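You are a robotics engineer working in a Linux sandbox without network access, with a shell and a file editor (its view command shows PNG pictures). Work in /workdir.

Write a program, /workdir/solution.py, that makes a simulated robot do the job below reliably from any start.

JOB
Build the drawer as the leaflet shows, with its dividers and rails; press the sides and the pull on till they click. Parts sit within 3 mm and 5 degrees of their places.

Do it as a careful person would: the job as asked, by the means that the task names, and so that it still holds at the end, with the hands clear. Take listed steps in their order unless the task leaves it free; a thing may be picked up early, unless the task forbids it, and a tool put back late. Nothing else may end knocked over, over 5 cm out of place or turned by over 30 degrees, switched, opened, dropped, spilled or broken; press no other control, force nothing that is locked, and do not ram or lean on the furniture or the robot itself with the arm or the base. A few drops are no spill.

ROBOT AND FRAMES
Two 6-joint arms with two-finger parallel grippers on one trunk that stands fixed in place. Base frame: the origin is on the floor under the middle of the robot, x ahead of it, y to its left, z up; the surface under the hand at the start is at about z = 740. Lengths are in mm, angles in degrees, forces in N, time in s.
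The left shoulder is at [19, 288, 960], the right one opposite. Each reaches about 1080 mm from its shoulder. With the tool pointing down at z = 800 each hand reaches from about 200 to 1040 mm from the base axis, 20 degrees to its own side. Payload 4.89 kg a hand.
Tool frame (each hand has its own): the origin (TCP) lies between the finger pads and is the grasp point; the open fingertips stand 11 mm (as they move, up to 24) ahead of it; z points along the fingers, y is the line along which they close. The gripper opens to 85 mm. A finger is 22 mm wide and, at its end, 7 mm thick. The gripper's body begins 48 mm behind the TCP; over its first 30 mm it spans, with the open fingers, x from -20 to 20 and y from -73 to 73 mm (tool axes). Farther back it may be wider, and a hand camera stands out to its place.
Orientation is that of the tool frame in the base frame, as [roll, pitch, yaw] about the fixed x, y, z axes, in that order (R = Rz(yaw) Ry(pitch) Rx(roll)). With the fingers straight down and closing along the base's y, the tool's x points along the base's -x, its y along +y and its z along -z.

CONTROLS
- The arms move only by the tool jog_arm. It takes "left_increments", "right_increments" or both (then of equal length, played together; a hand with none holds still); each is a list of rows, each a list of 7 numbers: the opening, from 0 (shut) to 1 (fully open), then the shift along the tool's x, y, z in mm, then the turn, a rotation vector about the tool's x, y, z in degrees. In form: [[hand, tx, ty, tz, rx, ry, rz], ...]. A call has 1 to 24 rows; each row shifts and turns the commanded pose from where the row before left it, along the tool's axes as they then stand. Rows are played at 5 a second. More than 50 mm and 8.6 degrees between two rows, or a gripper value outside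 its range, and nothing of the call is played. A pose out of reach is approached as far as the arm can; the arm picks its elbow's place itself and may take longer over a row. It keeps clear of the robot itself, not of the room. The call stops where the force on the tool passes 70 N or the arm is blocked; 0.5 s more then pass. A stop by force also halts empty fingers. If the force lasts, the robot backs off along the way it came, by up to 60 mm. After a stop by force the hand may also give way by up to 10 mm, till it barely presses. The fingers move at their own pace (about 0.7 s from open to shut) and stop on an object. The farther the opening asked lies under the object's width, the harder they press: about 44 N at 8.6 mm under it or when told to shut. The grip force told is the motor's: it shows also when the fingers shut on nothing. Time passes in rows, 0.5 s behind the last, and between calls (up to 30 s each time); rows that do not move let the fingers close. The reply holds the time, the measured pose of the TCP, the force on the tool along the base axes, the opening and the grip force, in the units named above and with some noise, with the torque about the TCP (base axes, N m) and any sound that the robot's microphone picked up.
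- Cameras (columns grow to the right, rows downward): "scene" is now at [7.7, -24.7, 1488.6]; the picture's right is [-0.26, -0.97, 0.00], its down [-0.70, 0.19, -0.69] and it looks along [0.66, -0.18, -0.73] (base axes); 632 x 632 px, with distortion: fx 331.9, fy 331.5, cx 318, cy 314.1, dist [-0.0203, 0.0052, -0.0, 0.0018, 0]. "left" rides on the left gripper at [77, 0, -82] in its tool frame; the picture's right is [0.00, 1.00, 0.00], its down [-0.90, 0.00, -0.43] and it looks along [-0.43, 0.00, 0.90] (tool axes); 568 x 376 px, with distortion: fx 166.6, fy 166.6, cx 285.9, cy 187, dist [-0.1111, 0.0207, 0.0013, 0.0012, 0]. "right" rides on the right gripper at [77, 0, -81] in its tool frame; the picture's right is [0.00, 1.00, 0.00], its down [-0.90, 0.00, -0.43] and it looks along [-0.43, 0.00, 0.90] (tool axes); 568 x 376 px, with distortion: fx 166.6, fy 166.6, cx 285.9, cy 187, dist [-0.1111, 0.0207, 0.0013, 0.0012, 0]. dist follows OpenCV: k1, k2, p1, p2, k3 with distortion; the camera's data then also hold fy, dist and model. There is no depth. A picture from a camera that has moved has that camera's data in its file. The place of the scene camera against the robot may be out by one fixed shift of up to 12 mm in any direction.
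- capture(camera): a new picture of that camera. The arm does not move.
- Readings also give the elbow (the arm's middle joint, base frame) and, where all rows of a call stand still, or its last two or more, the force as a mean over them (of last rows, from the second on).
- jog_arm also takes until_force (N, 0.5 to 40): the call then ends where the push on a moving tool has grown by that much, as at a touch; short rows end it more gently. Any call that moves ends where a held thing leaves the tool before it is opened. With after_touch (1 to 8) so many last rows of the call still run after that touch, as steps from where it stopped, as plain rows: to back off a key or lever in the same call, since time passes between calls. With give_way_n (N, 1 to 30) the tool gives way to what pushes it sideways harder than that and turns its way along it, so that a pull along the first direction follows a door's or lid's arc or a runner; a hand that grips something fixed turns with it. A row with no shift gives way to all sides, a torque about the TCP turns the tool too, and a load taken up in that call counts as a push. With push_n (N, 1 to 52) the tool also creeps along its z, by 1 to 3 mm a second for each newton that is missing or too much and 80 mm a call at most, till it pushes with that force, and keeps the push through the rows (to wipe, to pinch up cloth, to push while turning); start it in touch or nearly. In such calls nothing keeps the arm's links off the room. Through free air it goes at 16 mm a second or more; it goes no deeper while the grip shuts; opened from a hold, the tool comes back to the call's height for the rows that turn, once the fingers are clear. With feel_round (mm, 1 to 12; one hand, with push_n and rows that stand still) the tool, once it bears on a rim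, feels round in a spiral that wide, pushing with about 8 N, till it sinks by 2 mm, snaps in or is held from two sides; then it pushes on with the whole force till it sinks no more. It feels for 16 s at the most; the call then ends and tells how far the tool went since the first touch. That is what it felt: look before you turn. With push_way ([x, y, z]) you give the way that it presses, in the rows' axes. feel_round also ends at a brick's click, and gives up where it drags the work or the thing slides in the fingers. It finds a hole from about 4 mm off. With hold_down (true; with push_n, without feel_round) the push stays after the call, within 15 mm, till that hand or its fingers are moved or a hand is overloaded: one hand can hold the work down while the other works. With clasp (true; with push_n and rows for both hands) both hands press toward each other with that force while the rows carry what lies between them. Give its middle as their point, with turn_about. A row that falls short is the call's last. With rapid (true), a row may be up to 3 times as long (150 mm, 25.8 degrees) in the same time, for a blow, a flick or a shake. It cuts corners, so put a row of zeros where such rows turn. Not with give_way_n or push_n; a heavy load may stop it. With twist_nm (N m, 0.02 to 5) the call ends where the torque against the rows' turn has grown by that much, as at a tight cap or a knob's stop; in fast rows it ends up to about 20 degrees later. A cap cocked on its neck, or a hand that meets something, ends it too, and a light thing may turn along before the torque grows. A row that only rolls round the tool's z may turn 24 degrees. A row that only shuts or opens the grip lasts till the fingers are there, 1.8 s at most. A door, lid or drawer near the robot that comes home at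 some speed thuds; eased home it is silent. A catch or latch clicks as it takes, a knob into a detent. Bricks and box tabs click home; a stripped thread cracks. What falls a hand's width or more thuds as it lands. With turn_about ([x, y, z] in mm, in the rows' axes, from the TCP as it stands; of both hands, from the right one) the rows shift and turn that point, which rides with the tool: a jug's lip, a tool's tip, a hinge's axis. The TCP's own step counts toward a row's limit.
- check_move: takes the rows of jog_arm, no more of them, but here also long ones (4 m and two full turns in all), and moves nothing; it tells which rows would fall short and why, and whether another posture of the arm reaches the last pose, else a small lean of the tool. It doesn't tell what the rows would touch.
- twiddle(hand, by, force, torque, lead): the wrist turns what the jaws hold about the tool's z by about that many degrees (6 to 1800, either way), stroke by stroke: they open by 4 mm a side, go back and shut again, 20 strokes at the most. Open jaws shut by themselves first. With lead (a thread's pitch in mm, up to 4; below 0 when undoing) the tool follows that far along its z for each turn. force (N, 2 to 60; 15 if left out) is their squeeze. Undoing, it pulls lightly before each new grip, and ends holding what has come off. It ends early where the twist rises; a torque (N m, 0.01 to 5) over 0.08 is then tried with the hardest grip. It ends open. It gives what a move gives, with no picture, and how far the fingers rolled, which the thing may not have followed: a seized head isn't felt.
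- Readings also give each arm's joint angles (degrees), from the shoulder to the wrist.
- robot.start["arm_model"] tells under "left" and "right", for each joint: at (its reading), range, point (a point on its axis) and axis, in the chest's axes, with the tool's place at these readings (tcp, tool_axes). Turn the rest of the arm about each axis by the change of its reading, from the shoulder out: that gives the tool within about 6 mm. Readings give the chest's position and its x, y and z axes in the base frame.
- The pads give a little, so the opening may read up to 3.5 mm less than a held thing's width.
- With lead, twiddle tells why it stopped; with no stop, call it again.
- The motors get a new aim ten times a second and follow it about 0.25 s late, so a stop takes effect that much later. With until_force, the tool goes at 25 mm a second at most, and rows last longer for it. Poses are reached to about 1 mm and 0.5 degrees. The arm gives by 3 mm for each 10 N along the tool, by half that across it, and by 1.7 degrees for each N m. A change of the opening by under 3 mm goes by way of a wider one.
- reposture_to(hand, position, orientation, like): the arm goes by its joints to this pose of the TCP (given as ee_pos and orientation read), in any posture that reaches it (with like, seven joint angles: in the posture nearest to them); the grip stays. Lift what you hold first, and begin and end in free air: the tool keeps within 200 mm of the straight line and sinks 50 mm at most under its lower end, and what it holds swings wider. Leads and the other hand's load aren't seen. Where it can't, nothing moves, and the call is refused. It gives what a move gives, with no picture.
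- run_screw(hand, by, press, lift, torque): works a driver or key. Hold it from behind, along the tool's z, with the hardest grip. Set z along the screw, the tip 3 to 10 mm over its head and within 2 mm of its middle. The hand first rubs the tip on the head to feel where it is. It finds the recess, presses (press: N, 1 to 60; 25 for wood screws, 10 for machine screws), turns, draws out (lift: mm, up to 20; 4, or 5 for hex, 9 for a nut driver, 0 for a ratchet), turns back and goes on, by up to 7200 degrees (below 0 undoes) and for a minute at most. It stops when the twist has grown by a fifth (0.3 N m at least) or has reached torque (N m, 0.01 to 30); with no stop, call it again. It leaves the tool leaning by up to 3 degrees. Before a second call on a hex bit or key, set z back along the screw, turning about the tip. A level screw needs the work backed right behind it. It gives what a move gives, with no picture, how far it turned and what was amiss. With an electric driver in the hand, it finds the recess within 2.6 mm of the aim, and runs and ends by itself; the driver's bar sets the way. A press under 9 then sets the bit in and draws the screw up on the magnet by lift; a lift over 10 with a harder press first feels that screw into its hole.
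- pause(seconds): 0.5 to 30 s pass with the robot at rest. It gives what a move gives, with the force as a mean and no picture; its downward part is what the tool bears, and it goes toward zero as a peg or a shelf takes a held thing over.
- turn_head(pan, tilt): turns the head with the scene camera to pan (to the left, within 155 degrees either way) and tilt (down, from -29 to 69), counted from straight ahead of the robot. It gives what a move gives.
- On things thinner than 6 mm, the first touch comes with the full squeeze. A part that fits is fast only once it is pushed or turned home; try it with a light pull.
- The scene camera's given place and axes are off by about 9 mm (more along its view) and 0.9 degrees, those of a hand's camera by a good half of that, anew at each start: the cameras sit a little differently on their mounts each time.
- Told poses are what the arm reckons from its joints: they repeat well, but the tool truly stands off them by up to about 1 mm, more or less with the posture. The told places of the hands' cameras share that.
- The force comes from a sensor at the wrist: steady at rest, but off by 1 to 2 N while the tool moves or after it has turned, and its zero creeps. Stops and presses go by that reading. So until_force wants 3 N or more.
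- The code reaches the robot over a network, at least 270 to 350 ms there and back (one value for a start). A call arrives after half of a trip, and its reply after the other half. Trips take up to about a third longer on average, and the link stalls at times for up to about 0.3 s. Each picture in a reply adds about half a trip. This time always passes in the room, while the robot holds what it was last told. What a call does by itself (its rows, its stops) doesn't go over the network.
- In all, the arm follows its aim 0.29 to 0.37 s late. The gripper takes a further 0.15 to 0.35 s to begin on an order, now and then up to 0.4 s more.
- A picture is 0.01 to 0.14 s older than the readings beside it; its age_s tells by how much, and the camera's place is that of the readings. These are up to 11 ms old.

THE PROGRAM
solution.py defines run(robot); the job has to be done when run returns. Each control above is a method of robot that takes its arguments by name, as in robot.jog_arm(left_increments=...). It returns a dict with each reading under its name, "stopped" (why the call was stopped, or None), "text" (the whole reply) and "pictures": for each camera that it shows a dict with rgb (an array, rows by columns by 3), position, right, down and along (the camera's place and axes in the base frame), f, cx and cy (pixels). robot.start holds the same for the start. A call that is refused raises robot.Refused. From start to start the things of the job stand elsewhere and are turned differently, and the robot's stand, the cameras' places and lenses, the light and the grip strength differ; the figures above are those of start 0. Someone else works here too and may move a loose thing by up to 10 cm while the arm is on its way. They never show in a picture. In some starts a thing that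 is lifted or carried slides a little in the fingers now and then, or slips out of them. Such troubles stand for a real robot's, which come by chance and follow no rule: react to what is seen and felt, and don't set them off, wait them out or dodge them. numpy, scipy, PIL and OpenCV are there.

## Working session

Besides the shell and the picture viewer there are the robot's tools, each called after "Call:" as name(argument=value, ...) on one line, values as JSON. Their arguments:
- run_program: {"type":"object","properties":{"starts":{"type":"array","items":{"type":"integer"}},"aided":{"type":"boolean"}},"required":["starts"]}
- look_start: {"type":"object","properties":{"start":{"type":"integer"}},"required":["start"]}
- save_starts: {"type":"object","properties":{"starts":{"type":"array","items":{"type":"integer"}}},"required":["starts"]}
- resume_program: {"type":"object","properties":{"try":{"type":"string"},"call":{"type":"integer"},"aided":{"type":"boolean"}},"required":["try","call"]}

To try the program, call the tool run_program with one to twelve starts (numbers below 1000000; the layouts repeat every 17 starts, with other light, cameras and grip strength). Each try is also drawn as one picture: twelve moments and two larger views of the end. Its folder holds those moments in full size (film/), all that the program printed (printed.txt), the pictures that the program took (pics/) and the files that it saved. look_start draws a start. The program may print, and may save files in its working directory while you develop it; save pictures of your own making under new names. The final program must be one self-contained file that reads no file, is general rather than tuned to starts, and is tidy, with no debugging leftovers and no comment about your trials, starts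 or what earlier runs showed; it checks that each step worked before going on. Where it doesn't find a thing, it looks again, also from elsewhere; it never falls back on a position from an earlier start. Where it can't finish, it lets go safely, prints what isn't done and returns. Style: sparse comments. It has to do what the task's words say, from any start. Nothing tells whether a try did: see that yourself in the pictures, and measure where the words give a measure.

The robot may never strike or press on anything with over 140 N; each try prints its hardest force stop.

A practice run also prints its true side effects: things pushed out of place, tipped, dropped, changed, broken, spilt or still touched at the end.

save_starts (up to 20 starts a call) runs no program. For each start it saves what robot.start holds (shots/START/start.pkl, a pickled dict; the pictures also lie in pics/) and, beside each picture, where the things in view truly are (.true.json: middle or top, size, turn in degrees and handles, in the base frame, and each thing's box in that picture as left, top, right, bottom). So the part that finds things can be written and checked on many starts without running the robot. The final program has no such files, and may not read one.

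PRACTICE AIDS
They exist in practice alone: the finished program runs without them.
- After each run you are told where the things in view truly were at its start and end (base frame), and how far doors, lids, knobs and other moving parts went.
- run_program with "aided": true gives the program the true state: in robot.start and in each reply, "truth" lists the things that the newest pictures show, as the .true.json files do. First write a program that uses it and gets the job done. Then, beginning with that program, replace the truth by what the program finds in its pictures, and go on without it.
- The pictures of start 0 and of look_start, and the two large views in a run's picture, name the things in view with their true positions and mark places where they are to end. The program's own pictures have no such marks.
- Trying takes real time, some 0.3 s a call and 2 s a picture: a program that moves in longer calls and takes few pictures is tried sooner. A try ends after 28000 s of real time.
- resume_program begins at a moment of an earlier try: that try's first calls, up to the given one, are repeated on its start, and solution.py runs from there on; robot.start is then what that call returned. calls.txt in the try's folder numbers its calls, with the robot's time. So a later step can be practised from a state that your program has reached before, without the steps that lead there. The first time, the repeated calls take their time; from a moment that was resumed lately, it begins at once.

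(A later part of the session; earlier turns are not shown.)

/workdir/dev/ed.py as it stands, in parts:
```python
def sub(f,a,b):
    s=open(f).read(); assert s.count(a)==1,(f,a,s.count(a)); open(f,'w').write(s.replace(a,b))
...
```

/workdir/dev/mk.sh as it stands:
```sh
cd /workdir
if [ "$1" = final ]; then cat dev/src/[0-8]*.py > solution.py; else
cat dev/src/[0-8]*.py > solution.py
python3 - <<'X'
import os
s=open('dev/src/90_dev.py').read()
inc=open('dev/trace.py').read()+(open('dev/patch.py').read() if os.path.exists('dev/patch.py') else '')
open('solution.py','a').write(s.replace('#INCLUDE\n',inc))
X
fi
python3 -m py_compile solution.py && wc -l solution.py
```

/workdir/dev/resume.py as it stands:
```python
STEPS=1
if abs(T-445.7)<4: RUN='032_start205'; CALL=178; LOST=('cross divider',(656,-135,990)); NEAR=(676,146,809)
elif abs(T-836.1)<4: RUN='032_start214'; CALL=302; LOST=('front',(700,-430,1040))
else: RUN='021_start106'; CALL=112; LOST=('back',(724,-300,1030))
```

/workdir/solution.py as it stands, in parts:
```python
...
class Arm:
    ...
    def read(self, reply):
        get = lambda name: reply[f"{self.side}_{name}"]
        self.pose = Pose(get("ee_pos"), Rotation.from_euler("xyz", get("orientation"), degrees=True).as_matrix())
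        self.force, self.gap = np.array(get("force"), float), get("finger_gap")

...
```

```bash
cd /workdir && for n in 213 210; do echo == $n; awk '/^STEP pull/{f=1} f' runs/032_start$n/log.txt | sed -E 's/ right joints allow[^/]*\///; s/ left joints allow[^/]*\///; s/; the commanded.*//' | cut -c1-210 | head -22; done; echo == 219; grep -A3 "^survey" runs/032_start219/log.txt | cut -c1-420 | head -14
```

```text
== 213
STEP pull call 439
  there #188 [ 862.4 -211.8  759.   -98. ] [0.77 0.43] like 0.97
  there #189 [ 862.2 -212.1  759.   -97.8] [0.76 0.43 0.42] like 0.89
take pull None right grip [0.   0.   6.13] (180.0, array([0., 0.])) gap 66.0 46.2 held [   1.82    0.03   -6.2    -0.16   -0.31 -180.  ] F [-0.3  0.  -1. ] call 448 34s
   jog 449 r 13 {} [ 705.2 -216.4  942.1] F [ 0.1 -1.1 -0.1] T [ 0.16 -0.03  0.01] gap 0.0 heard: thud / stopped in row 10 (right hand): the held thing left the tool
set_in TROUBLE the pull slipped out of the fingers
search #195 [(array([ 854., -214.,  759.,   -0.,   -0.,  -95.]), array([ 853.8, -214. ,  749.5]), (4, 4, 0, 0, 0, 1.5))] TRUE [] 95s
  there #196 [ 853.9 -213.7  759.   -94.8] [0.79 0.37] like 0.93
  there #197 [ 853.8 -213.8  759.   -94.7] [0.79 0.36 0.43] like 0.63
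take pull None right grip [0.   0.   6.13] (180.0, array([0., 0.])) gap 66.0 46.2 held [   1.53    0.02   -6.4    -0.16   -0.16 -180.  ] F [-0.3  0.  -1.5] call 470 42s
  line #199 D [ 652.3 -224.6  -95.8] s 0.69 0.72 0.43 0.66 held [ 0.9  1.4 -5.1] 0.2 off [ 0.4 -0.9 47.7 -0.1  0.5 -0.2] 
  line #201 D [ 652.1 -224.5  -95.9] s 0.67 0.73 0.48 0.63 held [ 1.   1.5 -5.1] 0.5 off [-0.4 -0.  24.7  0.3  0.3  0.1] 
  line #203 D [ 652.1 -224.3  -95.9] s 0.68 0.74 0.50 0.63 held [ 1.   1.  -6.1] -0.8 off [ 0.3  0.5  8.4  0.2 -1.4 -0.3] 
   jog 486 r 8 {'until_force': 10} [ 508.1 -212.4  884.3] F [0.8 0.1 1.3] T [-0.14 -0.12  0.04] gap 46.2 heard: snap / stopped in row 7 (right hand): the force on the tool changed by as much as was asked
  line #205 D [ 651.9 -224.7  -95.8] s 0.66 0.75 0.51 0.69 held [ 0.6  0.8 -6.2] -0.9 off [ 0.1  0.8  0.1  0.1 -0.3 -0.7] 
  insert above seat 1.3 F [0.8 0.1 1.3] {'snap'} call 488
  sits True [-0.1  0.4  0.6 -0.  -0.1 -0.4] s 0.60 0.76
set pull None call 494 174s
END 497 calls 209 shots 3722 s jog 1459 capture 405
== 210
STEP pull call 464
  there #196 [ 911.8 -228.2  759.   -96.2] [0.79 0.43] like 0.68
  there #197 [ 911.9 -227.9  759.   -96.3] [0.8  0.43 0.33] like 0.62
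   jog 473 r 5 {} [ 913.5 -222.6  815.3] F [-0.1 -0.6 -0.2] T [ 0.06 -0.02  0.  ] gap 0.0 stopped in row 5 (right hand): the held thing left the tool
take TROUBLE the pull slipped out of the fingers
search #203 [(array([ 914., -227.,  759.,    0.,    0., -101.]), array([ 913.9, -226.6,  749.5]), (4, 4, 0, 0, 0, 1.5))] TRUE [] 60s
  there #204 [ 913.8 -226.7  759.  -100.7] [0.79 0.53] like 0.65
  there #205 [ 913.8 -226.8  759.  -100.6] [0.79 0.53 0.4 ] like 0.69
take pull None right grip [-1.67  0.    7.45] (180.0, array([8., 0.])) gap 66.0 46.4 held [ -2.17   0.07  -8.9  -12.71   0.62 179.52] F [-0.1  0.  -1. ] call 494 43s
  line #207 D [ 715.  -160.8  -84.6] s 0.70 0.62 0.57 0.58 held [ 0.5 -1.4 -7.4] 8.1 off [-2.5  1.3 47.6 -0.4  0.2 -0.1] 
  line #209 D [ 715.  -160.6  -84.5] s 0.71 0.65 0.72 0.52 held [  1.5  -1.4 -14.1] 7.4 off [ 0.2  0.5 18.1  0.4 -0.6  0.3] 
  line #211 D [ 715.  -160.8  -84.6] s 0.70 0.65 0.73 0.50 held [  1.5  -1.4 -14. ] 7.3 off [-0.7 -0.1  7.7  0.3 -0.1 -0.2] 
   jog 510 r 8 {'until_force': 10} [ 569.  -172.2  891.8] F [0.5 0.2 1.6] T [-0.03 -0.11 -0.01] gap 46.4 heard: snap / stopped in row 7 (right hand): the force on the tool changed by as much as was asked
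  line #213 D [ 715.  -160.8  -84.5] s 0.71 0.66 0.69 0.57 held [  1.5  -1.5 -13.9] 7.6 off [-0.2  0.5  0.5  0.   0.  -0.2] 
  insert above seat 0.3 F [0.5 0.2 1.6] {'snap'} call 512
  sits True [0.2 0.7 0.5 0.2 0.2 0. ] s 0.62 0.65
set pull None call 518 157s
END 521 calls 217 shots 3996 s jog 1640 capture 410
== 219
survey [ 885.  -162.4  740.    90.1] front [ 724 -498  883    4]; back [ 720 -428  849    4]; left side [782  70 824   4]; cross divider [779 120 809   4]; cross divider [776 166 809   4]; long divider [774 211 809   4]; long divider [771 257 809   4]; pull [ 912 -179  759  -85]; rail [933  23 758 -92]; rail [ 739 -326  758  180] 1192s
STEP left side call 46
  there #22 [782.9  69.4 824.    3.4] [0.51 0.62] like 0.57
  there #23 [783.1  70.4 824.    3.5] [0.46 0.59 0.65] like 0.36
--
survey [ 885.  -162.4  740.    90.1] front [ 723 -498  883    4]; back [ 718 -428  849    4]; cross divider [780 120 809   4]; cross divider [777 165 809   4]; long divider [774 211 809   4]; long divider [771 257 809   4]; pull [ 912 -179  759  -85]; rail [934  22 758 -92]; rail [ 739 -321  758  179]; right side [ 702 -606  815 -174] 113s
  there #44 [ 699.2 -606.6  815.  -173.5] [0.54 0.58] like 0.92
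  there #45 [ 698.7 -607.1  815.  -173.3] [0.53 0.53 0.55] like 0.84
take right side None right grip [ 0.  0. -8.] (0.0, array([0., 0.])) gap 34.0 14.0 held [ 2.49  0.    8.12  0.   -0.21  0.  ] F [ 0.1 -0.1 -3.2] call 109 51s
```

```bash
cd /workdir && ls -l --time-style=full-iso runs/032_start*/log.txt runs/032_start*/calls.txt | awk '{print substr($7,1,8),$9}' | sort | tr '\n' ' '; echo; sh dev/mk.sh final && cp -r dev/src dev/src_035 && grep -n "open(\|pickle\|truth\|workdir" solution.py; awk 'length>132' solution.py; python3 -c "import solution"
```

```text
00:00:00 runs/032_start204/calls.txt 00:00:00 runs/032_start205/calls.txt 00:00:00 runs/032_start210/calls.txt 00:00:00 runs/032_start211/calls.txt 00:00:00 runs/032_start212/calls.txt 00:00:00 runs/032_start213/calls.txt 00:00:00 runs/032_start214/calls.txt 00:00:00 runs/032_start215/calls.txt 00:00:00 runs/032_start216/calls.txt 00:00:00 runs/032_start217/calls.txt 00:00:00 runs/032_start219/calls.txt 00:00:00 runs/032_start220/calls.txt 21:24:27 runs/032_start217/log.txt 21:24:48 runs/032_start216/log.txt 21:24:56 runs/032_start212/log.txt 21:24:57 runs/032_start220/log.txt 21:25:05 runs/032_start214/log.txt 21:26:00 runs/032_start211/log.txt 21:27:29 runs/032_start215/log.txt 21:28:03 runs/032_start213/log.txt 21:29:24 runs/032_start204/log.txt 21:31:49 runs/032_start210/log.txt 21:40:48 runs/032_start219/log.txt 22:48:26 runs/032_start205/log.txt 
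1722 solution.py
        scores[(np.linalg.norm(np.cross(gap, way), axis=1) < 4) & (np.abs(gap @ way) < 120) & (np.abs(found[:, 1] @ way) > 0.997)] = 0
```

```bash
cd /workdir && python3 - <<'X'
exec(open('dev/ed.py').read())
sub('/workdir/dev/src/17_stray.py','''        scores[(np.linalg.norm(np.cross(gap, way), axis=1) < 4) & (np.abs(gap @ way) < 120) & (np.abs(found[:, 1] @ way) > 0.997)] = 0
''','''        near = (np.linalg.norm(np.cross(gap, way), axis=1) < 4) & (np.abs(gap @ way) < 120)
        scores[near & (np.abs(found[:, 1] @ way) > 0.997)] = 0
''')
X
sh dev/mk.sh final && rm -rf dev/src_035 && cp -r dev/src dev/src_035 && cp solution.py dev/final_035.py
```

```text
1723 solution.py
```

Call:
run_program(starts=[340,341,342,343,344,345,347,349,350,352,354,355], aided=false)

```text
start 340: the program ran to its end; ended at 1122 s after 468 calls; force stops 0; side effects: none; picture: runs/035_start340/film.png
truly, at the start (base frame, mm): drawer bottom middle [690.0, -221.0, 754.0], turned -86.0 degrees; drawer back middle [771.0, -534.0, 799.0], turned -5.0 degrees; drawer front middle [765.0, -596.0, 816.0], turned -5.0 degrees; cross divider middle [671.0, 37.0, 779.0], turned 11.0 degrees; long divider middle [653.0, 128.0, 779.0], turned 11.0 degrees; cross divider middle [662.0, 83.0, 779.0], turned 11.0 degrees; long divider middle [645.0, 173.0, 779.0], turned 11.0 degrees; gallery rail middle [873.0, -65.0, 749.0], turned 171.0 degrees; gallery rail middle [760.0, -407.0, 749.0], turned -91.0 degrees; left drawer side middle [681.0, -15.0, 786.0], turned -79.0 degrees; right drawer side middle [776.0, -469.0, 786.0], turned -95.0 degrees; edge pull middle [873.0, -273.0, 749.0], turned -92.0 degrees; board rack middle [663.0, 81.0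, 753.0], turned -79.0 degrees; board rack middle [770.0, -538.0, 753.0], turned -95.0 degrees
truly, at the end (base frame, mm): drawer bottom middle [689.0, -220.0, 754.0], turned -85.0 degrees; drawer back middle [801.0, -210.0, 806.0], turned -85.0 degrees; drawer front middle [562.0, -229.0, 808.0], turned -85.0 degrees; cross divider middle [722.0, -217.0, 786.0], turned 95.0 degrees; long divider middle [677.0, -180.0, 786.0], turned 4.0 degrees; cross divider middle [638.0, -223.0, 786.0], turned 95.0 degrees; long divider middle [682.0, -260.0, 786.0], turned 5.0 degrees; gallery rail middle [674.0, -120.0, 851.0], turned -85.0 degrees; gallery rail middle [690.0, -319.0, 851.0], turned -85.0 degrees; left drawer side middle [679.0, -95.0, 794.0], turned -85.0 degrees; right drawer side middle [699.0, -344.0, 794.0], turned -85.0 degrees; edge pull middle [543.0, -231.0, 868.0], turned -85.0 degrees
The drawer is built.

start 341: the program ran to its end; ended at 1250 s after 510 calls; force stops 0; side effects: none; picture: runs/035_start341/film.png
truly, at the start (base frame, mm): drawer bottom middle [660.0, -205.0, 754.0], turned -97.0 degrees; drawer back middle [710.0, -529.0, 799.0], turned 1.0 degrees; drawer front middle [711.0, -591.0, 816.0], turned 1.0 degrees; cross divider middle [675.0, 100.0, 779.0], turned -1.0 degrees; long divider middle [676.0, 192.0, 779.0], turned -1.0 degrees; cross divider middle [675.0, 146.0, 779.0], turned -1.0 degrees; long divider middle [676.0, 238.0, 779.0], turned -1.0 degrees; gallery rail middle [883.0, 183.0, 749.0], turned -28.0 degrees; gallery rail middle [879.0, -344.0, 749.0], turned 179.0 degrees; left drawer side middle [674.0, 47.0, 786.0], turned -91.0 degrees; right drawer side middle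 [709.0, -464.0, 786.0], turned -89.0 degrees; edge pull middle [848.0, -110.0, 749.0], turned -96.0 degrees; board rack middle [675.0, 144.0, 753.0], turned -91.0 degrees; board rack middle [710.0, -533.0, 753.0], turned -89.0 degrees
truly, at the end (base frame, mm): drawer bottom middle [660.0, -205.0, 754.0], turned -97.0 degrees; drawer back middle [772.0, -218.0, 806.0], turned -97.0 degrees; drawer front middle [534.0, -189.0, 808.0], turned -97.0 degrees; cross divider middle [693.0, -208.0, 786.0], turned 83.0 degrees; long divider middle [646.0, -243.0, 786.0], turned -6.0 degrees; cross divider middle [609.0, -199.0, 786.0], turned 83.0 degrees; long divider middle [656.0, -164.0, 786.0], turned -7.0 degrees; gallery rail middle [641.0, -303.0, 851.0], turned -97.0 degrees; gallery rail middle [665.0, -105.0, 851.0], turned -97.0 degrees; left drawer side middle [675.0, -81.0, 794.0], turned -97.0 degrees; right drawer side middle [645.0, -329.0, 794.0], turned -97.0 degrees; edge pull middle [515.0, -187.0, 868.0], turned -97.0 degrees
the cross divider slipped out of the fingers
the pull did not get between the fingers
The drawer is built.

start 342: the program ran to its end; ended at 1507 s after 589 calls; force stops 0; side effects: none; picture: runs/035_start342/film.png
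truly, at the start (base frame, mm): drawer bottom middle [678.0, -168.0, 754.0], turned -178.0 degrees; drawer back middle [713.0, -550.0, 799.0], turned -17.0 degrees; drawer front middle [695.0, -610.0, 816.0], turned -17.0 degrees; cross divider middle [702.0, 75.0, 779.0], turned 7.0 degrees; long divider middle [691.0, 166.0, 779.0], turned 7.0 degrees; cross divider middle [697.0, 120.0, 779.0], turned 7.0 degrees; long divider middle [685.0, 212.0, 779.0], turned 7.0 degrees; gallery rail middle [900.0, 18.0, 749.0], turned 9.0 degrees; gallery rail middle [958.0, -332.0, 749.0], turned 2.0 degrees; left drawer side middle [709.0, 22.0, 786.0], turned -83.0 degrees; right drawer side middle [685.0, -341.0, 777.0], turned -94.0 degrees; edge pull middle [897.0, -216.0, 749.0], turned -98.0 degrees; board rack middle [697.0, 118.0, 753.0], turned -83.0 degrees
truly, at the end (base frame, mm): drawer bottom middle [665.0, -166.0, 754.0], turned 178.0 degrees; drawer back middle [661.0, -279.0, 806.0], turned 178.0 degrees; drawer front middle [669.0, -39.0, 808.0], turned 178.0 degrees; cross divider middle [664.0, -199.0, 786.0], turned -2.0 degrees; long divider middle [705.0, -159.0, 786.0], turned 88.0 degrees; cross divider middle [667.0, -115.0, 786.0], turned -2.0 degrees; long divider middle [626.0, -156.0, 786.0], turned -92.0 degrees; gallery rail middle [565.0, -155.0, 851.0], turned -2.0 degrees; gallery rail middle [765.0, -163.0, 851.0], turned -2.0 degrees; left drawer side middle [790.0, -170.0, 794.0], turned 178.0 degrees; right drawer side middle [540.0, -161.0, 794.0], turned 178.0 degrees; edge pull middle [670.0, -20.0, 868.0], turned 178.0 degrees
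the left arm does not get to [ 651. -282.  929.]
the bottom is not where it was seen
The drawer is built.

start 343: the program ran to its end; ended at 1122 s after 476 calls; force stops 0; side effects: none; picture: runs/035_start343/film.png
truly, at the start (base frame, mm): drawer bottom middle [680.0, -111.0, 754.0], turned -99.0 degrees; drawer back middle [698.0, -432.0, 799.0], turned 1.0 degrees; drawer front middle [699.0, -494.0, 816.0], turned 1.0 degrees; cross divider middle [692.0, 137.0, 779.0], turned 1.0 degrees; long divider middle [690.0, 229.0, 779.0], turned 1.0 degrees; cross divider middle [691.0, 183.0, 779.0], turned 1.0 degrees; long divider middle [690.0, 275.0, 779.0], turned 1.0 degrees; gallery rail middle [884.0, 64.0, 749.0], turned 10.0 degrees; gallery rail middle [905.0, -409.0, 749.0], turned 11.0 degrees; left drawer side middle [693.0, 84.0, 786.0], turned -89.0 degrees; right drawer side middle [696.0, -367.0, 786.0], turned -89.0 degrees; edge pull middle [896.0, -182.0, 749.0], turned -71.0 degrees; board rack middle [691.0, 181.0, 753.0], turned -89.0 degrees
truly, at the end (base frame, mm): drawer bottom middle [680.0, -109.0, 754.0], turned -99.0 degrees; drawer back middle [791.0, -126.0, 806.0], turned -99.0 degrees; drawer front middle [555.0, -89.0, 808.0], turned -99.0 degrees; cross divider middle [713.0, -114.0, 786.0], turned 81.0 degrees; long divider middle [665.0, -147.0, 786.0], turned -9.0 degrees; cross divider middle [630.0, -101.0, 786.0], turned 81.0 degrees; long divider middle [677.0, -68.0, 786.0], turned -9.0 degrees; gallery rail middle [658.0, -207.0, 851.0], turned 81.0 degrees; gallery rail middle [688.0, -9.0, 851.0], turned 81.0 degrees; left drawer side middle [699.0, 15.0, 794.0], turned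 -99.0 degrees; right drawer side middle [661.0, -232.0, 794.0], turned -99.0 degrees; edge pull middle [536.0, -87.0, 868.0], turned -99.0 degrees
the cross divider slipped out of the fingers
The drawer is built.

start 344: the program ran to its end; ended at 1118 s after 460 calls; force stops 0; side effects: none; picture: runs/035_start344/film.png
truly, at the start (base frame, mm): drawer bottom middle [720.0, -177.0, 754.0], turned -9.0 degrees; drawer back middle [725.0, -544.0, 799.0], turned 13.0 degrees; drawer front middle [739.0, -605.0, 816.0], turned 13.0 degrees; cross divider middle [768.0, 86.0, 779.0], turned 2.0 degrees; long divider middle [764.0, 178.0, 779.0], turned 2.0 degrees; cross divider middle [766.0, 132.0, 779.0], turned 2.0 degrees; long divider middle [762.0, 224.0, 779.0], turned 2.0 degrees; gallery rail middle [953.0, 16.0, 749.0], turned 14.0 degrees; gallery rail middle [931.0, -412.0, 749.0], turned -7.0 degrees; left drawer side middle [770.0, 33.0, 786.0], turned -88.0 degrees; right drawer side middle [771.0, -375.0, 777.0], turned 103.0 degrees; edge pull middle [960.0, -215.0, 749.0], turned -96.0 degrees; board rack middle [726.0, -548.0, 753.0], turned -77.0 degrees; board rack middle [766.0, 130.0, 753.0], turned -88.0 degrees
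truly, at the end (base frame, mm): drawer bottom middle [720.0, -177.0, 754.0], turned -8.0 degrees; drawer back middle [736.0, -65.0, 806.0], turned -8.0 degrees; drawer front middle [701.0, -303.0, 808.0], turned -8.0 degrees; cross divider middle [725.0, -144.0, 786.0], turned -8.0 degrees; long divider middle [758.0, -192.0, 786.0], turned 82.0 degrees; cross divider middle [713.0, -228.0, 786.0], turned -8.0 degrees; long divider middle [679.0, -180.0, 786.0], turned -98.0 degrees; gallery rail middle [818.0, -198.0, 851.0], turned -8.0 degrees; gallery rail middle [620.0, -169.0, 851.0], turned -8.0 degrees; left drawer side middle [596.0, -159.0, 794.0], turned -8.0 degrees; right drawer side middle [844.0, -195.0, 794.0], turned -8.0 degrees; edge pull middle [699.0, -321.0, 868.0], turned -8.0 degrees
The drawer is built.

start 345: the program ran to its end; ended at 1309 s after 555 calls; force stops 0; side effects: none; picture: runs/035_start345/film.png
truly, at the start (base frame, mm): drawer bottom middle [642.0, -121.0, 754.0], turned 90.0 degrees; drawer back middle [662.0, -452.0, 799.0], turned 25.0 degrees; drawer front middle [689.0, -508.0, 816.0], turned 25.0 degrees; cross divider middle [680.0, 122.0, 779.0], turned -5.0 degrees; long divider middle [688.0, 214.0, 779.0], turned -5.0 degrees; cross divider middle [684.0, 168.0, 779.0], turned -5.0 degrees; long divider middle [692.0, 260.0, 779.0], turned -5.0 degrees; gallery rail middle [848.0, 64.0, 749.0], turned 10.0 degrees; gallery rail middle [897.0, -416.0, 749.0], turned -6.0 degrees; left drawer side middle [675.0, 69.0, 786.0], turned -95.0 degrees; right drawer side middle [635.0, -393.0, 786.0], turned -65.0 degrees; edge pull middle [867.0, -149.0, 749.0], turned 132.0 degrees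; board rack middle [684.0, 166.0, 753.0], turned -95.0 degrees; board rack middle [664.0, -456.0, 753.0], turned -65.0 degrees; drawer leaflet middle [1060.0, -188.0, 873.0], turned -96.0 degrees
truly, at the end (base frame, mm): drawer bottom middle [643.0, -118.0, 754.0], turned 91.0 degrees; drawer back middle [530.0, -119.0, 806.0], turned 91.0 degrees; drawer front middle [770.0, -115.0, 808.0], turned 91.0 degrees; cross divider middle [694.0, -118.0, 786.0], turned -89.0 degrees; long divider middle [651.0, -78.0, 786.0], turned 0.0 degrees; cross divider middle [610.0, -119.0, 786.0], turned -89.0 degrees; long divider middle [652.0, -158.0, 786.0], turned 1.0 degrees; gallery rail middle [648.0, -17.0, 851.0], turned 91.0 degrees; gallery rail middle [650.0, -217.0, 851.0], turned -89.0 degrees; left drawer side middle [644.0, -243.0, 794.0], turned 91.0 degrees; right drawer side middle [641.0, 7.0, 794.0], turned 91.0 degrees; edge pull middle [788.0, -115.0, 868.0], turned 91.0 degrees; board rack middle [664.0, -455.0, 753.0], turned -65.0 degrees
the front slipped out of the fingers
the pull slipped out of the fingers
the pull does not click
The drawer is built.

start 347: the program ran to its end; ended at 1091 s after 450 calls; force stops 0; side effects: none; picture: runs/035_start347/film.png
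truly, at the start (base frame, mm): drawer bottom middle [712.0, -250.0, 754.0], turned 6.0 degrees; drawer back middle [750.0, -505.0, 799.0], turned 0.0 degrees; drawer front middle [817.0, -666.0, 807.0], turned 3.0 degrees; cross divider middle [716.0, 87.0, 779.0], turned -2.0 degrees; long divider middle [719.0, 179.0, 779.0], turned -2.0 degrees; cross divider middle [717.0, 133.0, 779.0], turned -2.0 degrees; long divider middle [720.0, 225.0, 779.0], turned -2.0 degrees; gallery rail middle [875.0, 39.0, 749.0], turned -1.0 degrees; gallery rail middle [910.0, -385.0, 749.0], turned 177.0 degrees; left drawer side middle [689.0, -48.0, 777.0], turned -88.0 degrees; right drawer side middle [750.0, -440.0, 786.0], turned -90.0 degrees; edge pull middle [935.0, -121.0, 749.0], turned -89.0 degrees; board rack middle [750.0, -509.0, 753.0], turned -90.0 degrees; board rack middle [717.0, 131.0, 753.0], turned -92.0 degrees
truly, at the end (base frame, mm): drawer bottom middle [712.0, -250.0, 754.0], turned 6.0 degrees; drawer back middle [700.0, -138.0, 806.0], turned 6.0 degrees; drawer front middle [725.0, -377.0, 808.0], turned 6.0 degrees; cross divider middle [709.0, -217.0, 786.0], turned 6.0 degrees; long divider middle [673.0, -263.0, 786.0], turned -84.0 degrees; cross divider middle [717.0, -301.0, 786.0], turned 6.0 degrees; long divider middle [753.0, -255.0, 786.0], turned -84.0 degrees; gallery rail middle [613.0, -267.0, 851.0], turned 6.0 degrees; gallery rail middle [812.0, -247.0, 851.0], turned -174.0 degrees; left drawer side middle [588.0, -263.0, 794.0], turned 6.0 degrees; right drawer side middle [837.0, -238.0, 794.0], turned 6.0 degrees; edge pull middle [727.0, -395.0, 868.0], turned 6.0 degrees
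The drawer is built.

start 349: the program ran to its end; ended at 1033 s after 447 calls; force stops 0; side effects: none; picture: runs/035_start349/film.png
truly, at the start (base frame, mm): drawer bottom middle [653.0, -225.0, 754.0], turned -96.0 degrees; drawer back middle [673.0, -488.0, 799.0], turned -3.0 degrees; drawer front middle [669.0, -551.0, 816.0], turned -3.0 degrees; cross divider middle [690.0, 37.0, 779.0], turned 5.0 degrees; long divider middle [683.0, 129.0, 779.0], turned 5.0 degrees; cross divider middle [687.0, 83.0, 779.0], turned 5.0 degrees; long divider middle [679.0, 175.0, 779.0], turned 5.0 degrees; gallery rail middle [866.0, 27.0, 749.0], turned 1.0 degrees; gallery rail middle [881.0, -462.0, 749.0], turned 16.0 degrees; left drawer side middle [694.0, -16.0, 786.0], turned -85.0 degrees; right drawer side middle [676.0, -424.0, 786.0], turned -93.0 degrees; edge pull middle [863.0, -213.0, 749.0], turned -98.0 degrees; board rack middle [687.0, 81.0, 753.0], turned -85.0 degrees; board rack middle [673.0, -492.0, 753.0], turned -93.0 degrees
truly, at the end (base frame, mm): drawer bottom middle [653.0, -222.0, 754.0], turned -96.0 degrees; drawer back middle [765.0, -235.0, 806.0], turned -96.0 degrees; drawer front middle [527.0, -207.0, 808.0], turned -96.0 degrees; cross divider middle [686.0, -225.0, 786.0], turned 84.0 degrees; long divider middle [649.0, -181.0, 786.0], turned -6.0 degrees; cross divider middle [602.0, -216.0, 786.0], turned 84.0 degrees; long divider middle [640.0, -260.0, 786.0], turned -6.0 degrees; gallery rail middle [635.0, -321.0, 851.0], turned -97.0 degrees; gallery rail middle [657.0, -122.0, 851.0], turned 84.0 degrees; left drawer side middle [667.0, -98.0, 794.0], turned -96.0 degrees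; right drawer side middle [639.0, -346.0, 794.0], turned -96.0 degrees; edge pull middle [508.0, -205.0, 868.0], turned -96.0 degrees; board rack middle [673.0, -493.0, 753.0], turned -93.0 degrees
The drawer is built.

start 350: the program ran to its end; ended at 1061 s after 457 calls; force stops 0; side effects: none; picture: runs/035_start350/film.png
truly, at the start (base frame, mm): drawer bottom middle [665.0, -196.0, 754.0], turned 96.0 degrees; drawer back middle [638.0, -472.0, 799.0], turned 1.0 degrees; drawer front middle [670.0, -689.0, 807.0], turned -155.0 degrees; cross divider middle [712.0, 56.0, 779.0], turned 6.0 degrees; long divider middle [701.0, 147.0, 779.0], turned 6.0 degrees; cross divider middle [707.0, 102.0, 779.0], turned 6.0 degrees; long divider middle [696.0, 193.0, 779.0], turned 6.0 degrees; gallery rail middle [899.0, 122.0, 749.0], turned 173.0 degrees; gallery rail middle [869.0, -442.0, 749.0], turned 167.0 degrees; left drawer side middle [718.0, 3.0, 786.0], turned -84.0 degrees; right drawer side middle [637.0, -407.0, 786.0], turned -89.0 degrees; edge pull middle [878.0, -161.0, 749.0], turned -92.0 degrees; board rack middle [638.0, -476.0, 753.0], turned -89.0 degrees; board rack middle [707.0, 100.0, 753.0], turned -84.0 degrees
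truly, at the end (base frame, mm): drawer bottom middle [666.0, -197.0, 754.0], turned 96.0 degrees; drawer back middle [554.0, -209.0, 806.0], turned 96.0 degrees; drawer front middle [792.0, -184.0, 808.0], turned 96.0 degrees; cross divider middle [633.0, -201.0, 786.0], turned 96.0 degrees; long divider middle [679.0, -236.0, 786.0], turned 6.0 degrees; cross divider middle [716.0, -192.0, 786.0], turned 96.0 degrees; long divider middle [670.0, -157.0, 786.0], turned 6.0 degrees; gallery rail middle [662.0, -97.0, 851.0], turned -84.0 degrees; gallery rail middle [683.0, -296.0, 851.0], turned 96.0 degrees; left drawer side middle [679.0, -321.0, 794.0], turned 96.0 degrees; right drawer side middle [653.0, -73.0, 794.0], turned 96.0 degrees; edge pull middle [811.0, -182.0, 868.0], turned 96.0 degrees; board rack middle [638.0, -476.0, 753.0], turned -89.0 degrees
The drawer is built.

start 352: the program ran to its end; ended at 1122 s after 463 calls; force stops 0; side effects: none; picture: runs/035_start352/film.png
truly, at the start (base frame, mm): drawer bottom middle [727.0, -174.0, 754.0], turned -83.0 degrees; drawer back middle [712.0, -451.0, 799.0], turned 18.0 degrees; drawer front middle [731.0, -510.0, 816.0], turned 18.0 degrees; cross divider middle [703.0, 133.0, 779.0], turned -10.0 degrees; long divider middle [718.0, 224.0, 779.0], turned -10.0 degrees; cross divider middle [710.0, 179.0, 779.0], turned -10.0 degrees; long divider middle [726.0, 269.0, 779.0], turned -10.0 degrees; gallery rail middle [968.0, 121.0, 749.0], turned 151.0 degrees; gallery rail middle [927.0, -361.0, 749.0], turned 1.0 degrees; left drawer side middle [700.0, 8.0, 777.0], turned 89.0 degrees; right drawer side middle [693.0, -389.0, 786.0], turned -72.0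 degrees; edge pull middle [927.0, -120.0, 749.0], turned -95.0 degrees; board rack middle [710.0, 177.0, 753.0], turned -100.0 degrees; board rack middle [713.0, -455.0, 753.0], turned -72.0 degrees; drawer leaflet middle [1095.0, -241.0, 873.0], turned -95.0 degrees
truly, at the end (base frame, mm): drawer bottom middle [726.0, -175.0, 754.0], turned -83.0 degrees; drawer back middle [838.0, -161.0, 806.0], turned -83.0 degrees; drawer front middle [600.0, -192.0, 808.0], turned -83.0 degrees; cross divider middle [759.0, -171.0, 786.0], turned -82.0 degrees; long divider middle [722.0, -216.0, 786.0], turned 8.0 degrees; cross divider middle [675.0, -182.0, 786.0], turned -82.0 degrees; long divider middle [712.0, -137.0, 786.0], turned 8.0 degrees; gallery rail middle [733.0, -276.0, 851.0], turned 98.0 degrees; gallery rail middle [707.0, -77.0, 851.0], turned -82.0 degrees; left drawer side middle [710.0, -51.0, 794.0], turned -83.0 degrees; right drawer side middle [742.0, -299.0, 794.0], turned -83.0 degrees; edge pull middle [581.0, -195.0, 868.0], turned -82.0 degrees
The drawer is built.

start 354: the program ran to its end; ended at 1221 s after 505 calls; force stops 0; side effects: none; picture: runs/035_start354/film.png
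truly, at the start (base frame, mm): drawer bottom middle [715.0, -144.0, 754.0], turned -89.0 degrees; drawer back middle [778.0, -454.0, 799.0], turned 12.0 degrees; drawer front middle [714.0, -627.0, 807.0], turned -4.0 degrees; cross divider middle [746.0, 97.0, 779.0], turned 0.0 degrees; long divider middle [746.0, 189.0, 779.0], turned 0.0 degrees; cross divider middle [746.0, 143.0, 779.0], turned 0.0 degrees; long divider middle [746.0, 235.0, 779.0], turned 0.0 degrees; gallery rail middle [920.0, 52.0, 749.0], turned 2.0 degrees; gallery rail middle [922.0, -401.0, 749.0], turned -1.0 degrees; left drawer side middle [760.0, 336.0, 777.0], turned 83.0 degrees; right drawer side middle [764.0, -390.0, 786.0], turned -78.0 degrees; edge pull middle [905.0, -167.0, 749.0], turned 95.0 degrees; board rack middle [746.0, 141.0, 753.0], turned -90.0 degrees
truly, at the end (base frame, mm): drawer bottom middle [714.0, -143.0, 754.0], turned -89.0 degrees; drawer back middle [827.0, -141.0, 806.0], turned -89.0 degrees; drawer front middle [587.0, -146.0, 808.0], turned -89.0 degrees; cross divider middle [747.0, -143.0, 786.0], turned 91.0 degrees; long divider middle [706.0, -184.0, 786.0], turned 1.0 degrees; cross divider middle [663.0, -145.0, 786.0], turned -89.0 degrees; long divider middle [704.0, -104.0, 786.0], turned 1.0 degrees; gallery rail middle [709.0, -244.0, 851.0], turned 91.0 degrees; gallery rail middle [705.0, -44.0, 851.0], turned -89.0 degrees; left drawer side middle [711.0, -18.0, 794.0], turned -89.0 degrees; right drawer side middle [717.0, -268.0, 794.0], turned -89.0 degrees; edge pull middle [568.0, -147.0, 868.0], turned -89.0 degrees
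the pull does not click
The drawer is built.

start 355: the program ran to its end; ended at 1119 s after 456 calls; force stops 0; side effects: none; picture: runs/035_start355/film.png
truly, at the start (base frame, mm): drawer bottom middle [736.0, -186.0, 754.0], turned -90.0 degrees; drawer back middle [720.0, -427.0, 799.0], turned 4.0 degrees; drawer front middle [724.0, -489.0, 816.0], turned 4.0 degrees; cross divider middle [780.0, 121.0, 779.0], turned 3.0 degrees; long divider middle [774.0, 213.0, 779.0], turned 3.0 degrees; cross divider middle [777.0, 167.0, 779.0], turned 3.0 degrees; long divider middle [772.0, 259.0, 779.0], turned 3.0 degrees; gallery rail middle [933.0, 23.0, 749.0], turned -2.0 degrees; gallery rail middle [922.0, -385.0, 749.0], turned -4.0 degrees; left drawer side middle [783.0, 68.0, 786.0], turned -87.0 degrees; right drawer side middle [701.0, -610.0, 777.0], turned 97.0 degrees; edge pull middle [912.0, -179.0, 749.0], turned -85.0 degrees; board rack middle [777.0, 165.0, 753.0], turned -87.0 degrees; board rack middle [720.0, -431.0, 753.0], turned -86.0 degrees
truly, at the end (base frame, mm): drawer bottom middle [734.0, -188.0, 754.0], turned -90.0 degrees; drawer back middle [847.0, -189.0, 806.0], turned -90.0 degrees; drawer front middle [607.0, -188.0, 808.0], turned -90.0 degrees; cross divider middle [767.0, -189.0, 786.0], turned 90.0 degrees; long divider middle [724.0, -229.0, 786.0], turned -1.0 degrees; cross divider middle [683.0, -188.0, 786.0], turned -90.0 degrees; long divider middle [725.0, -148.0, 786.0], turned 0.0 degrees; gallery rail middle [726.0, -288.0, 851.0], turned 90.0 degrees; gallery rail middle [728.0, -89.0, 851.0], turned -90.0 degrees; left drawer side middle [735.0, -63.0, 794.0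], turned -90.0 degrees; right drawer side middle [733.0, -313.0, 794.0], turned -90.0 degrees; edge pull middle [588.0, -187.0, 868.0], turned -90.0 degrees
The drawer is built.
```

```bash
cd /workdir && ls runs/035_start342 && cat > dev/m2.py <<'X'
import numpy as np
# bottom, back, front, 2 cross, 2 long, 2 rails, left, right, pull: x y z yaw
R={340:"689 -220 754 -85;801 -210 806 -85;562 -229 808 -85;722 -217 786 95;638 -223 786 95;677 -180 786 4;682 -260 786 5;674 -120 851 -85;690 -319 851 -85;679 -95 794 -85;699 -344 794 -85;543 -231 868 -85",
341:"660 -205 754 -97;772 -218 806 -97;534 -189 808 -97;693 -208 786 83;609 -199 786 83;646 -243 786 -6;656 -164 786 -7;641 -303 851 -97;665 -105 851 -97;675 -81 794 -97;645 -329 794 -97;515 -187 868 -97",
342:"665 -166 754 178;661 -279 806 178;669 -39 808 178;664 -199 786 -2;667 -115 786 -2;705 -159 786 88;626 -156 786 -92;565 -155 851 -2;765 -163 851 -2;790 -170 794 178;540 -161 794 178;670 -20 868 178",
343:"680 -109 754 -99;791 -126 806 -99;555 -89 808 -99;713 -114 786 81;630 -101 786 81;665 -147 786 -9;677 -68 786 -9;658 -207 851 81;688 -9 851 81;699 15 794 -99;661 -232 794 -99;536 -87 868 -99",
344:"720 -177 754 -8;736 -65 806 -8;701 -303 808 -8;725 -144 786 -8;713 -228 786 -8;758 -192 786 82;679 -180 786 -98;818 -198 851 -8;620 -169 851 -8;596 -159 794 -8;844 -195 794 -8;699 -321 868 -8",
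345:"643 -118 754 91;530 -119 806 91;770 -115 808 91;694 -118 786 -89;610 -119 786 -89;651 -78 786 0;652 -158 786 1;648 -17 851 91;650 -217 851 -89;644 -243 794 91;641 7 794 91;788 -115 868 91",
347:"712 -250 754 6;700 -138 806 6;725 -377 808 6;709 -217 786 6;717 -301 786 6;673 -263 786 -84;753 -255 786 -84;613 -267 851 6;812 -247 851 -174;588 -263 794 6;837 -238 794 6;727 -395 868 6",
349:"653 -222 754 -96;765 -235 806 -96;527 -207 808 -96;686 -225 786 84;602 -216 786 84;649 -181 786 -6;640 -260 786 -6;635 -321 851 -97;657 -122 851 84;667 -98 794 -96;639 -346 794 -96;508 -205 868 -96",
350:"666 -197 754 96;554 -209 806 96;792 -184 808 96;633 -201 786 96;716 -192 786 96;679 -236 786 6;670 -157 786 6;662 -97 851 -84;683 -296 851 96;679 -321 794 96;653 -73 794 96;811 -182 868 96",
352:"726 -175 754 -83;838 -161 806 -83;600 -192 808 -83;759 -171 786 -82;675 -182 786 -82;722 -216 786 8;712 -137 786 8;733 -276 851 98;707 -77 851 -82;710 -51 794 -83;742 -299 794 -83;581 -195 868 -82",
354:"714 -143 754 -89;827 -141 806 -89;587 -146 808 -89;747 -143 786 91;663 -145 786 -89;706 -184 786 1;704 -104 786 1;709 -244 851 91;705 -44 851 -89;711 -18 794 -89;717 -268 794 -89;568 -147 868 -89",
355:"734 -188 754 -90;847 -189 806 -90;607 -188 808 -90;767 -189 786 90;683 -188 786 -90;724 -229 786 -1;725 -148 786 0;726 -288 851 90;728 -89 851 -90;735 -63 794 -90;733 -313 794 -90;588 -187 868 -90"}
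N=[[(0,112.7,52)],[(0,-127.2,54)],*[[(0,32.8,32),(0,-51.2,32)]]*2,*[[(40,-9.2,32),(-40,-9.2,32)]]*2,*[[(100,-6.5,97),(-100,-6.5,97)]]*2,[(-125,0,40)],[(125,0,40)],[(0,-146.2,114)]]
for n,s in R.items():
    A=np.array([x.split() for x in s.split(';')],float); d=A[10,:2]-A[9,:2]; a=np.arctan2(d[1],d[0]); c,t=np.cos(a),np.sin(a)
    L=(A[1:,:3]-A[0,:3])@np.array([[c,-t,0],[t,c,0],[0,0,1]])
    e=[min(np.linalg.norm(l-p) for p in P) for l,P in zip(L,N)]; w=(A[1:,3]-A[0,3]+45)%90-45
    print(n,'worst mm %.1f'%max(e),'worst deg',abs(w).max(), 'front/pull/back same way:',all((A[k,3]-A[0,3]+5)%360<10 for k in (1,2,9,10,11)))
X
python3 dev/m2.py; cmp solution.py dev/final_035.py && echo same
```

```text
calls.txt
film
film.png
pics
printed.txt
solution.py
340 worst mm 1.3 worst deg 1.0 front/pull/back same way: True
341 worst mm 1.0 worst deg 1.0 front/pull/back same way: True
342 worst mm 1.0 worst deg 0.0 front/pull/back same way: True
343 worst mm 1.0 worst deg 0.0 front/pull/back same way: True
344 worst mm 0.7 worst deg 0.0 front/pull/back same way: True
345 worst mm 1.7 worst deg 1.0 front/pull/back same way: True
347 worst mm 0.8 worst deg 0.0 front/pull/back same way: True
349 worst mm 1.0 worst deg 1.0 front/pull/back same way: True
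350 worst mm 1.2 worst deg 0.0 front/pull/back same way: True
352 worst mm 1.3 worst deg 1.0 front/pull/back same way: True
354 worst mm 1.3 worst deg 0.0 front/pull/back same way: True
355 worst mm 1.2 worst deg 1.0 front/pull/back same way: True
same
```

View /workdir/runs/035_start342/film.png

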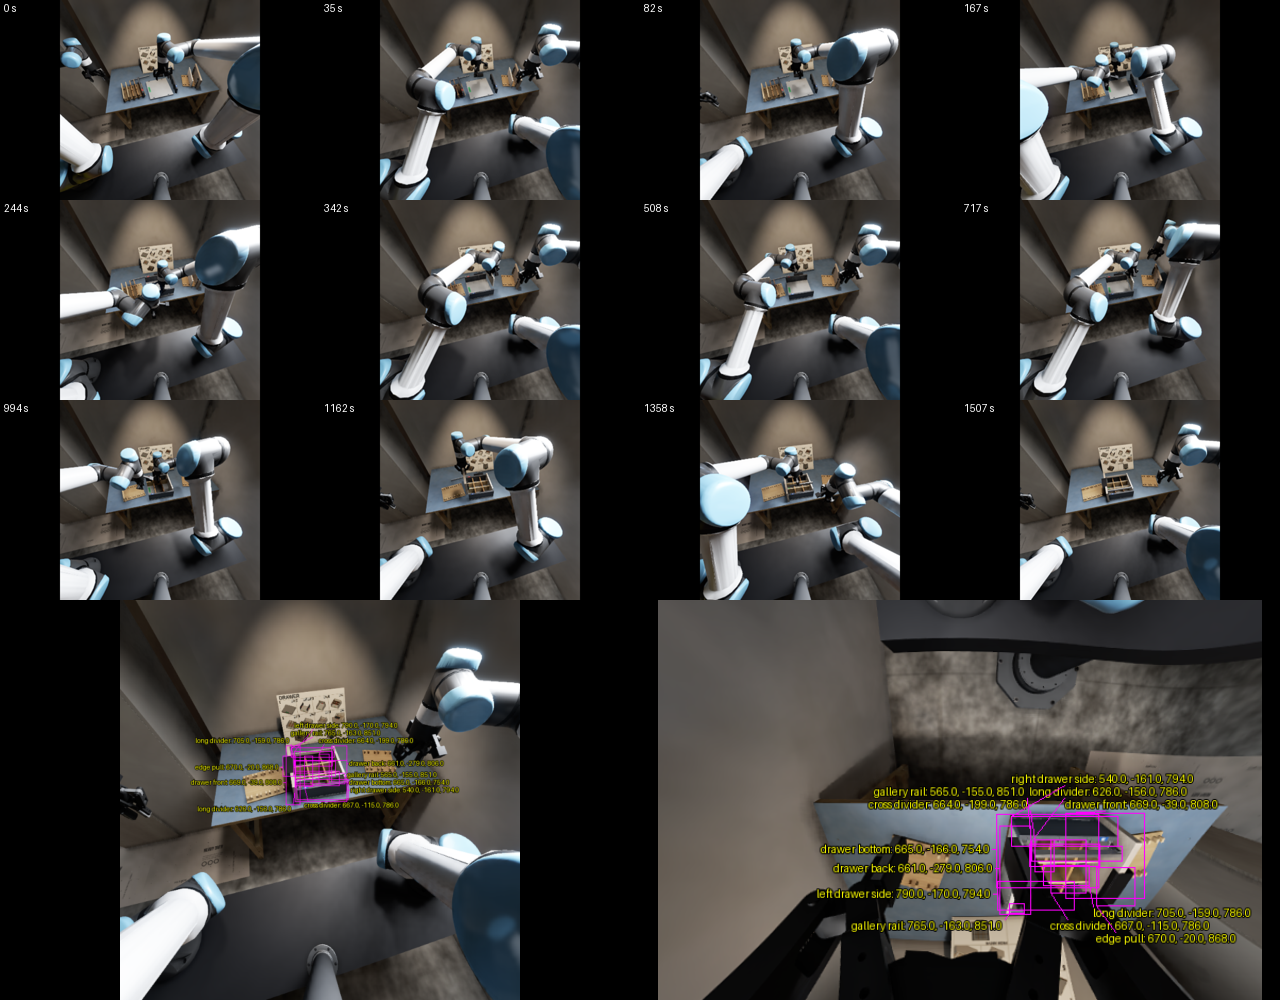

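```bash
cd /workdir && cmp solution.py dev/final_035.py && echo identical && python3 -m py_compile solution.py && echo compiles && wc -l solution.py && grep -nE "open\(|pickle|np\.load|np\.save|imread|imwrite|truth|\.json" solution.py; ls -d runs/035_*
```

```text
identical
compiles
1723 solution.py
runs/035_start340
runs/035_start341
runs/035_start342
runs/035_start343
runs/035_start344
runs/035_start345
runs/035_start347
runs/035_start349
runs/035_start350
runs/035_start352
runs/035_start354
runs/035_start355
```

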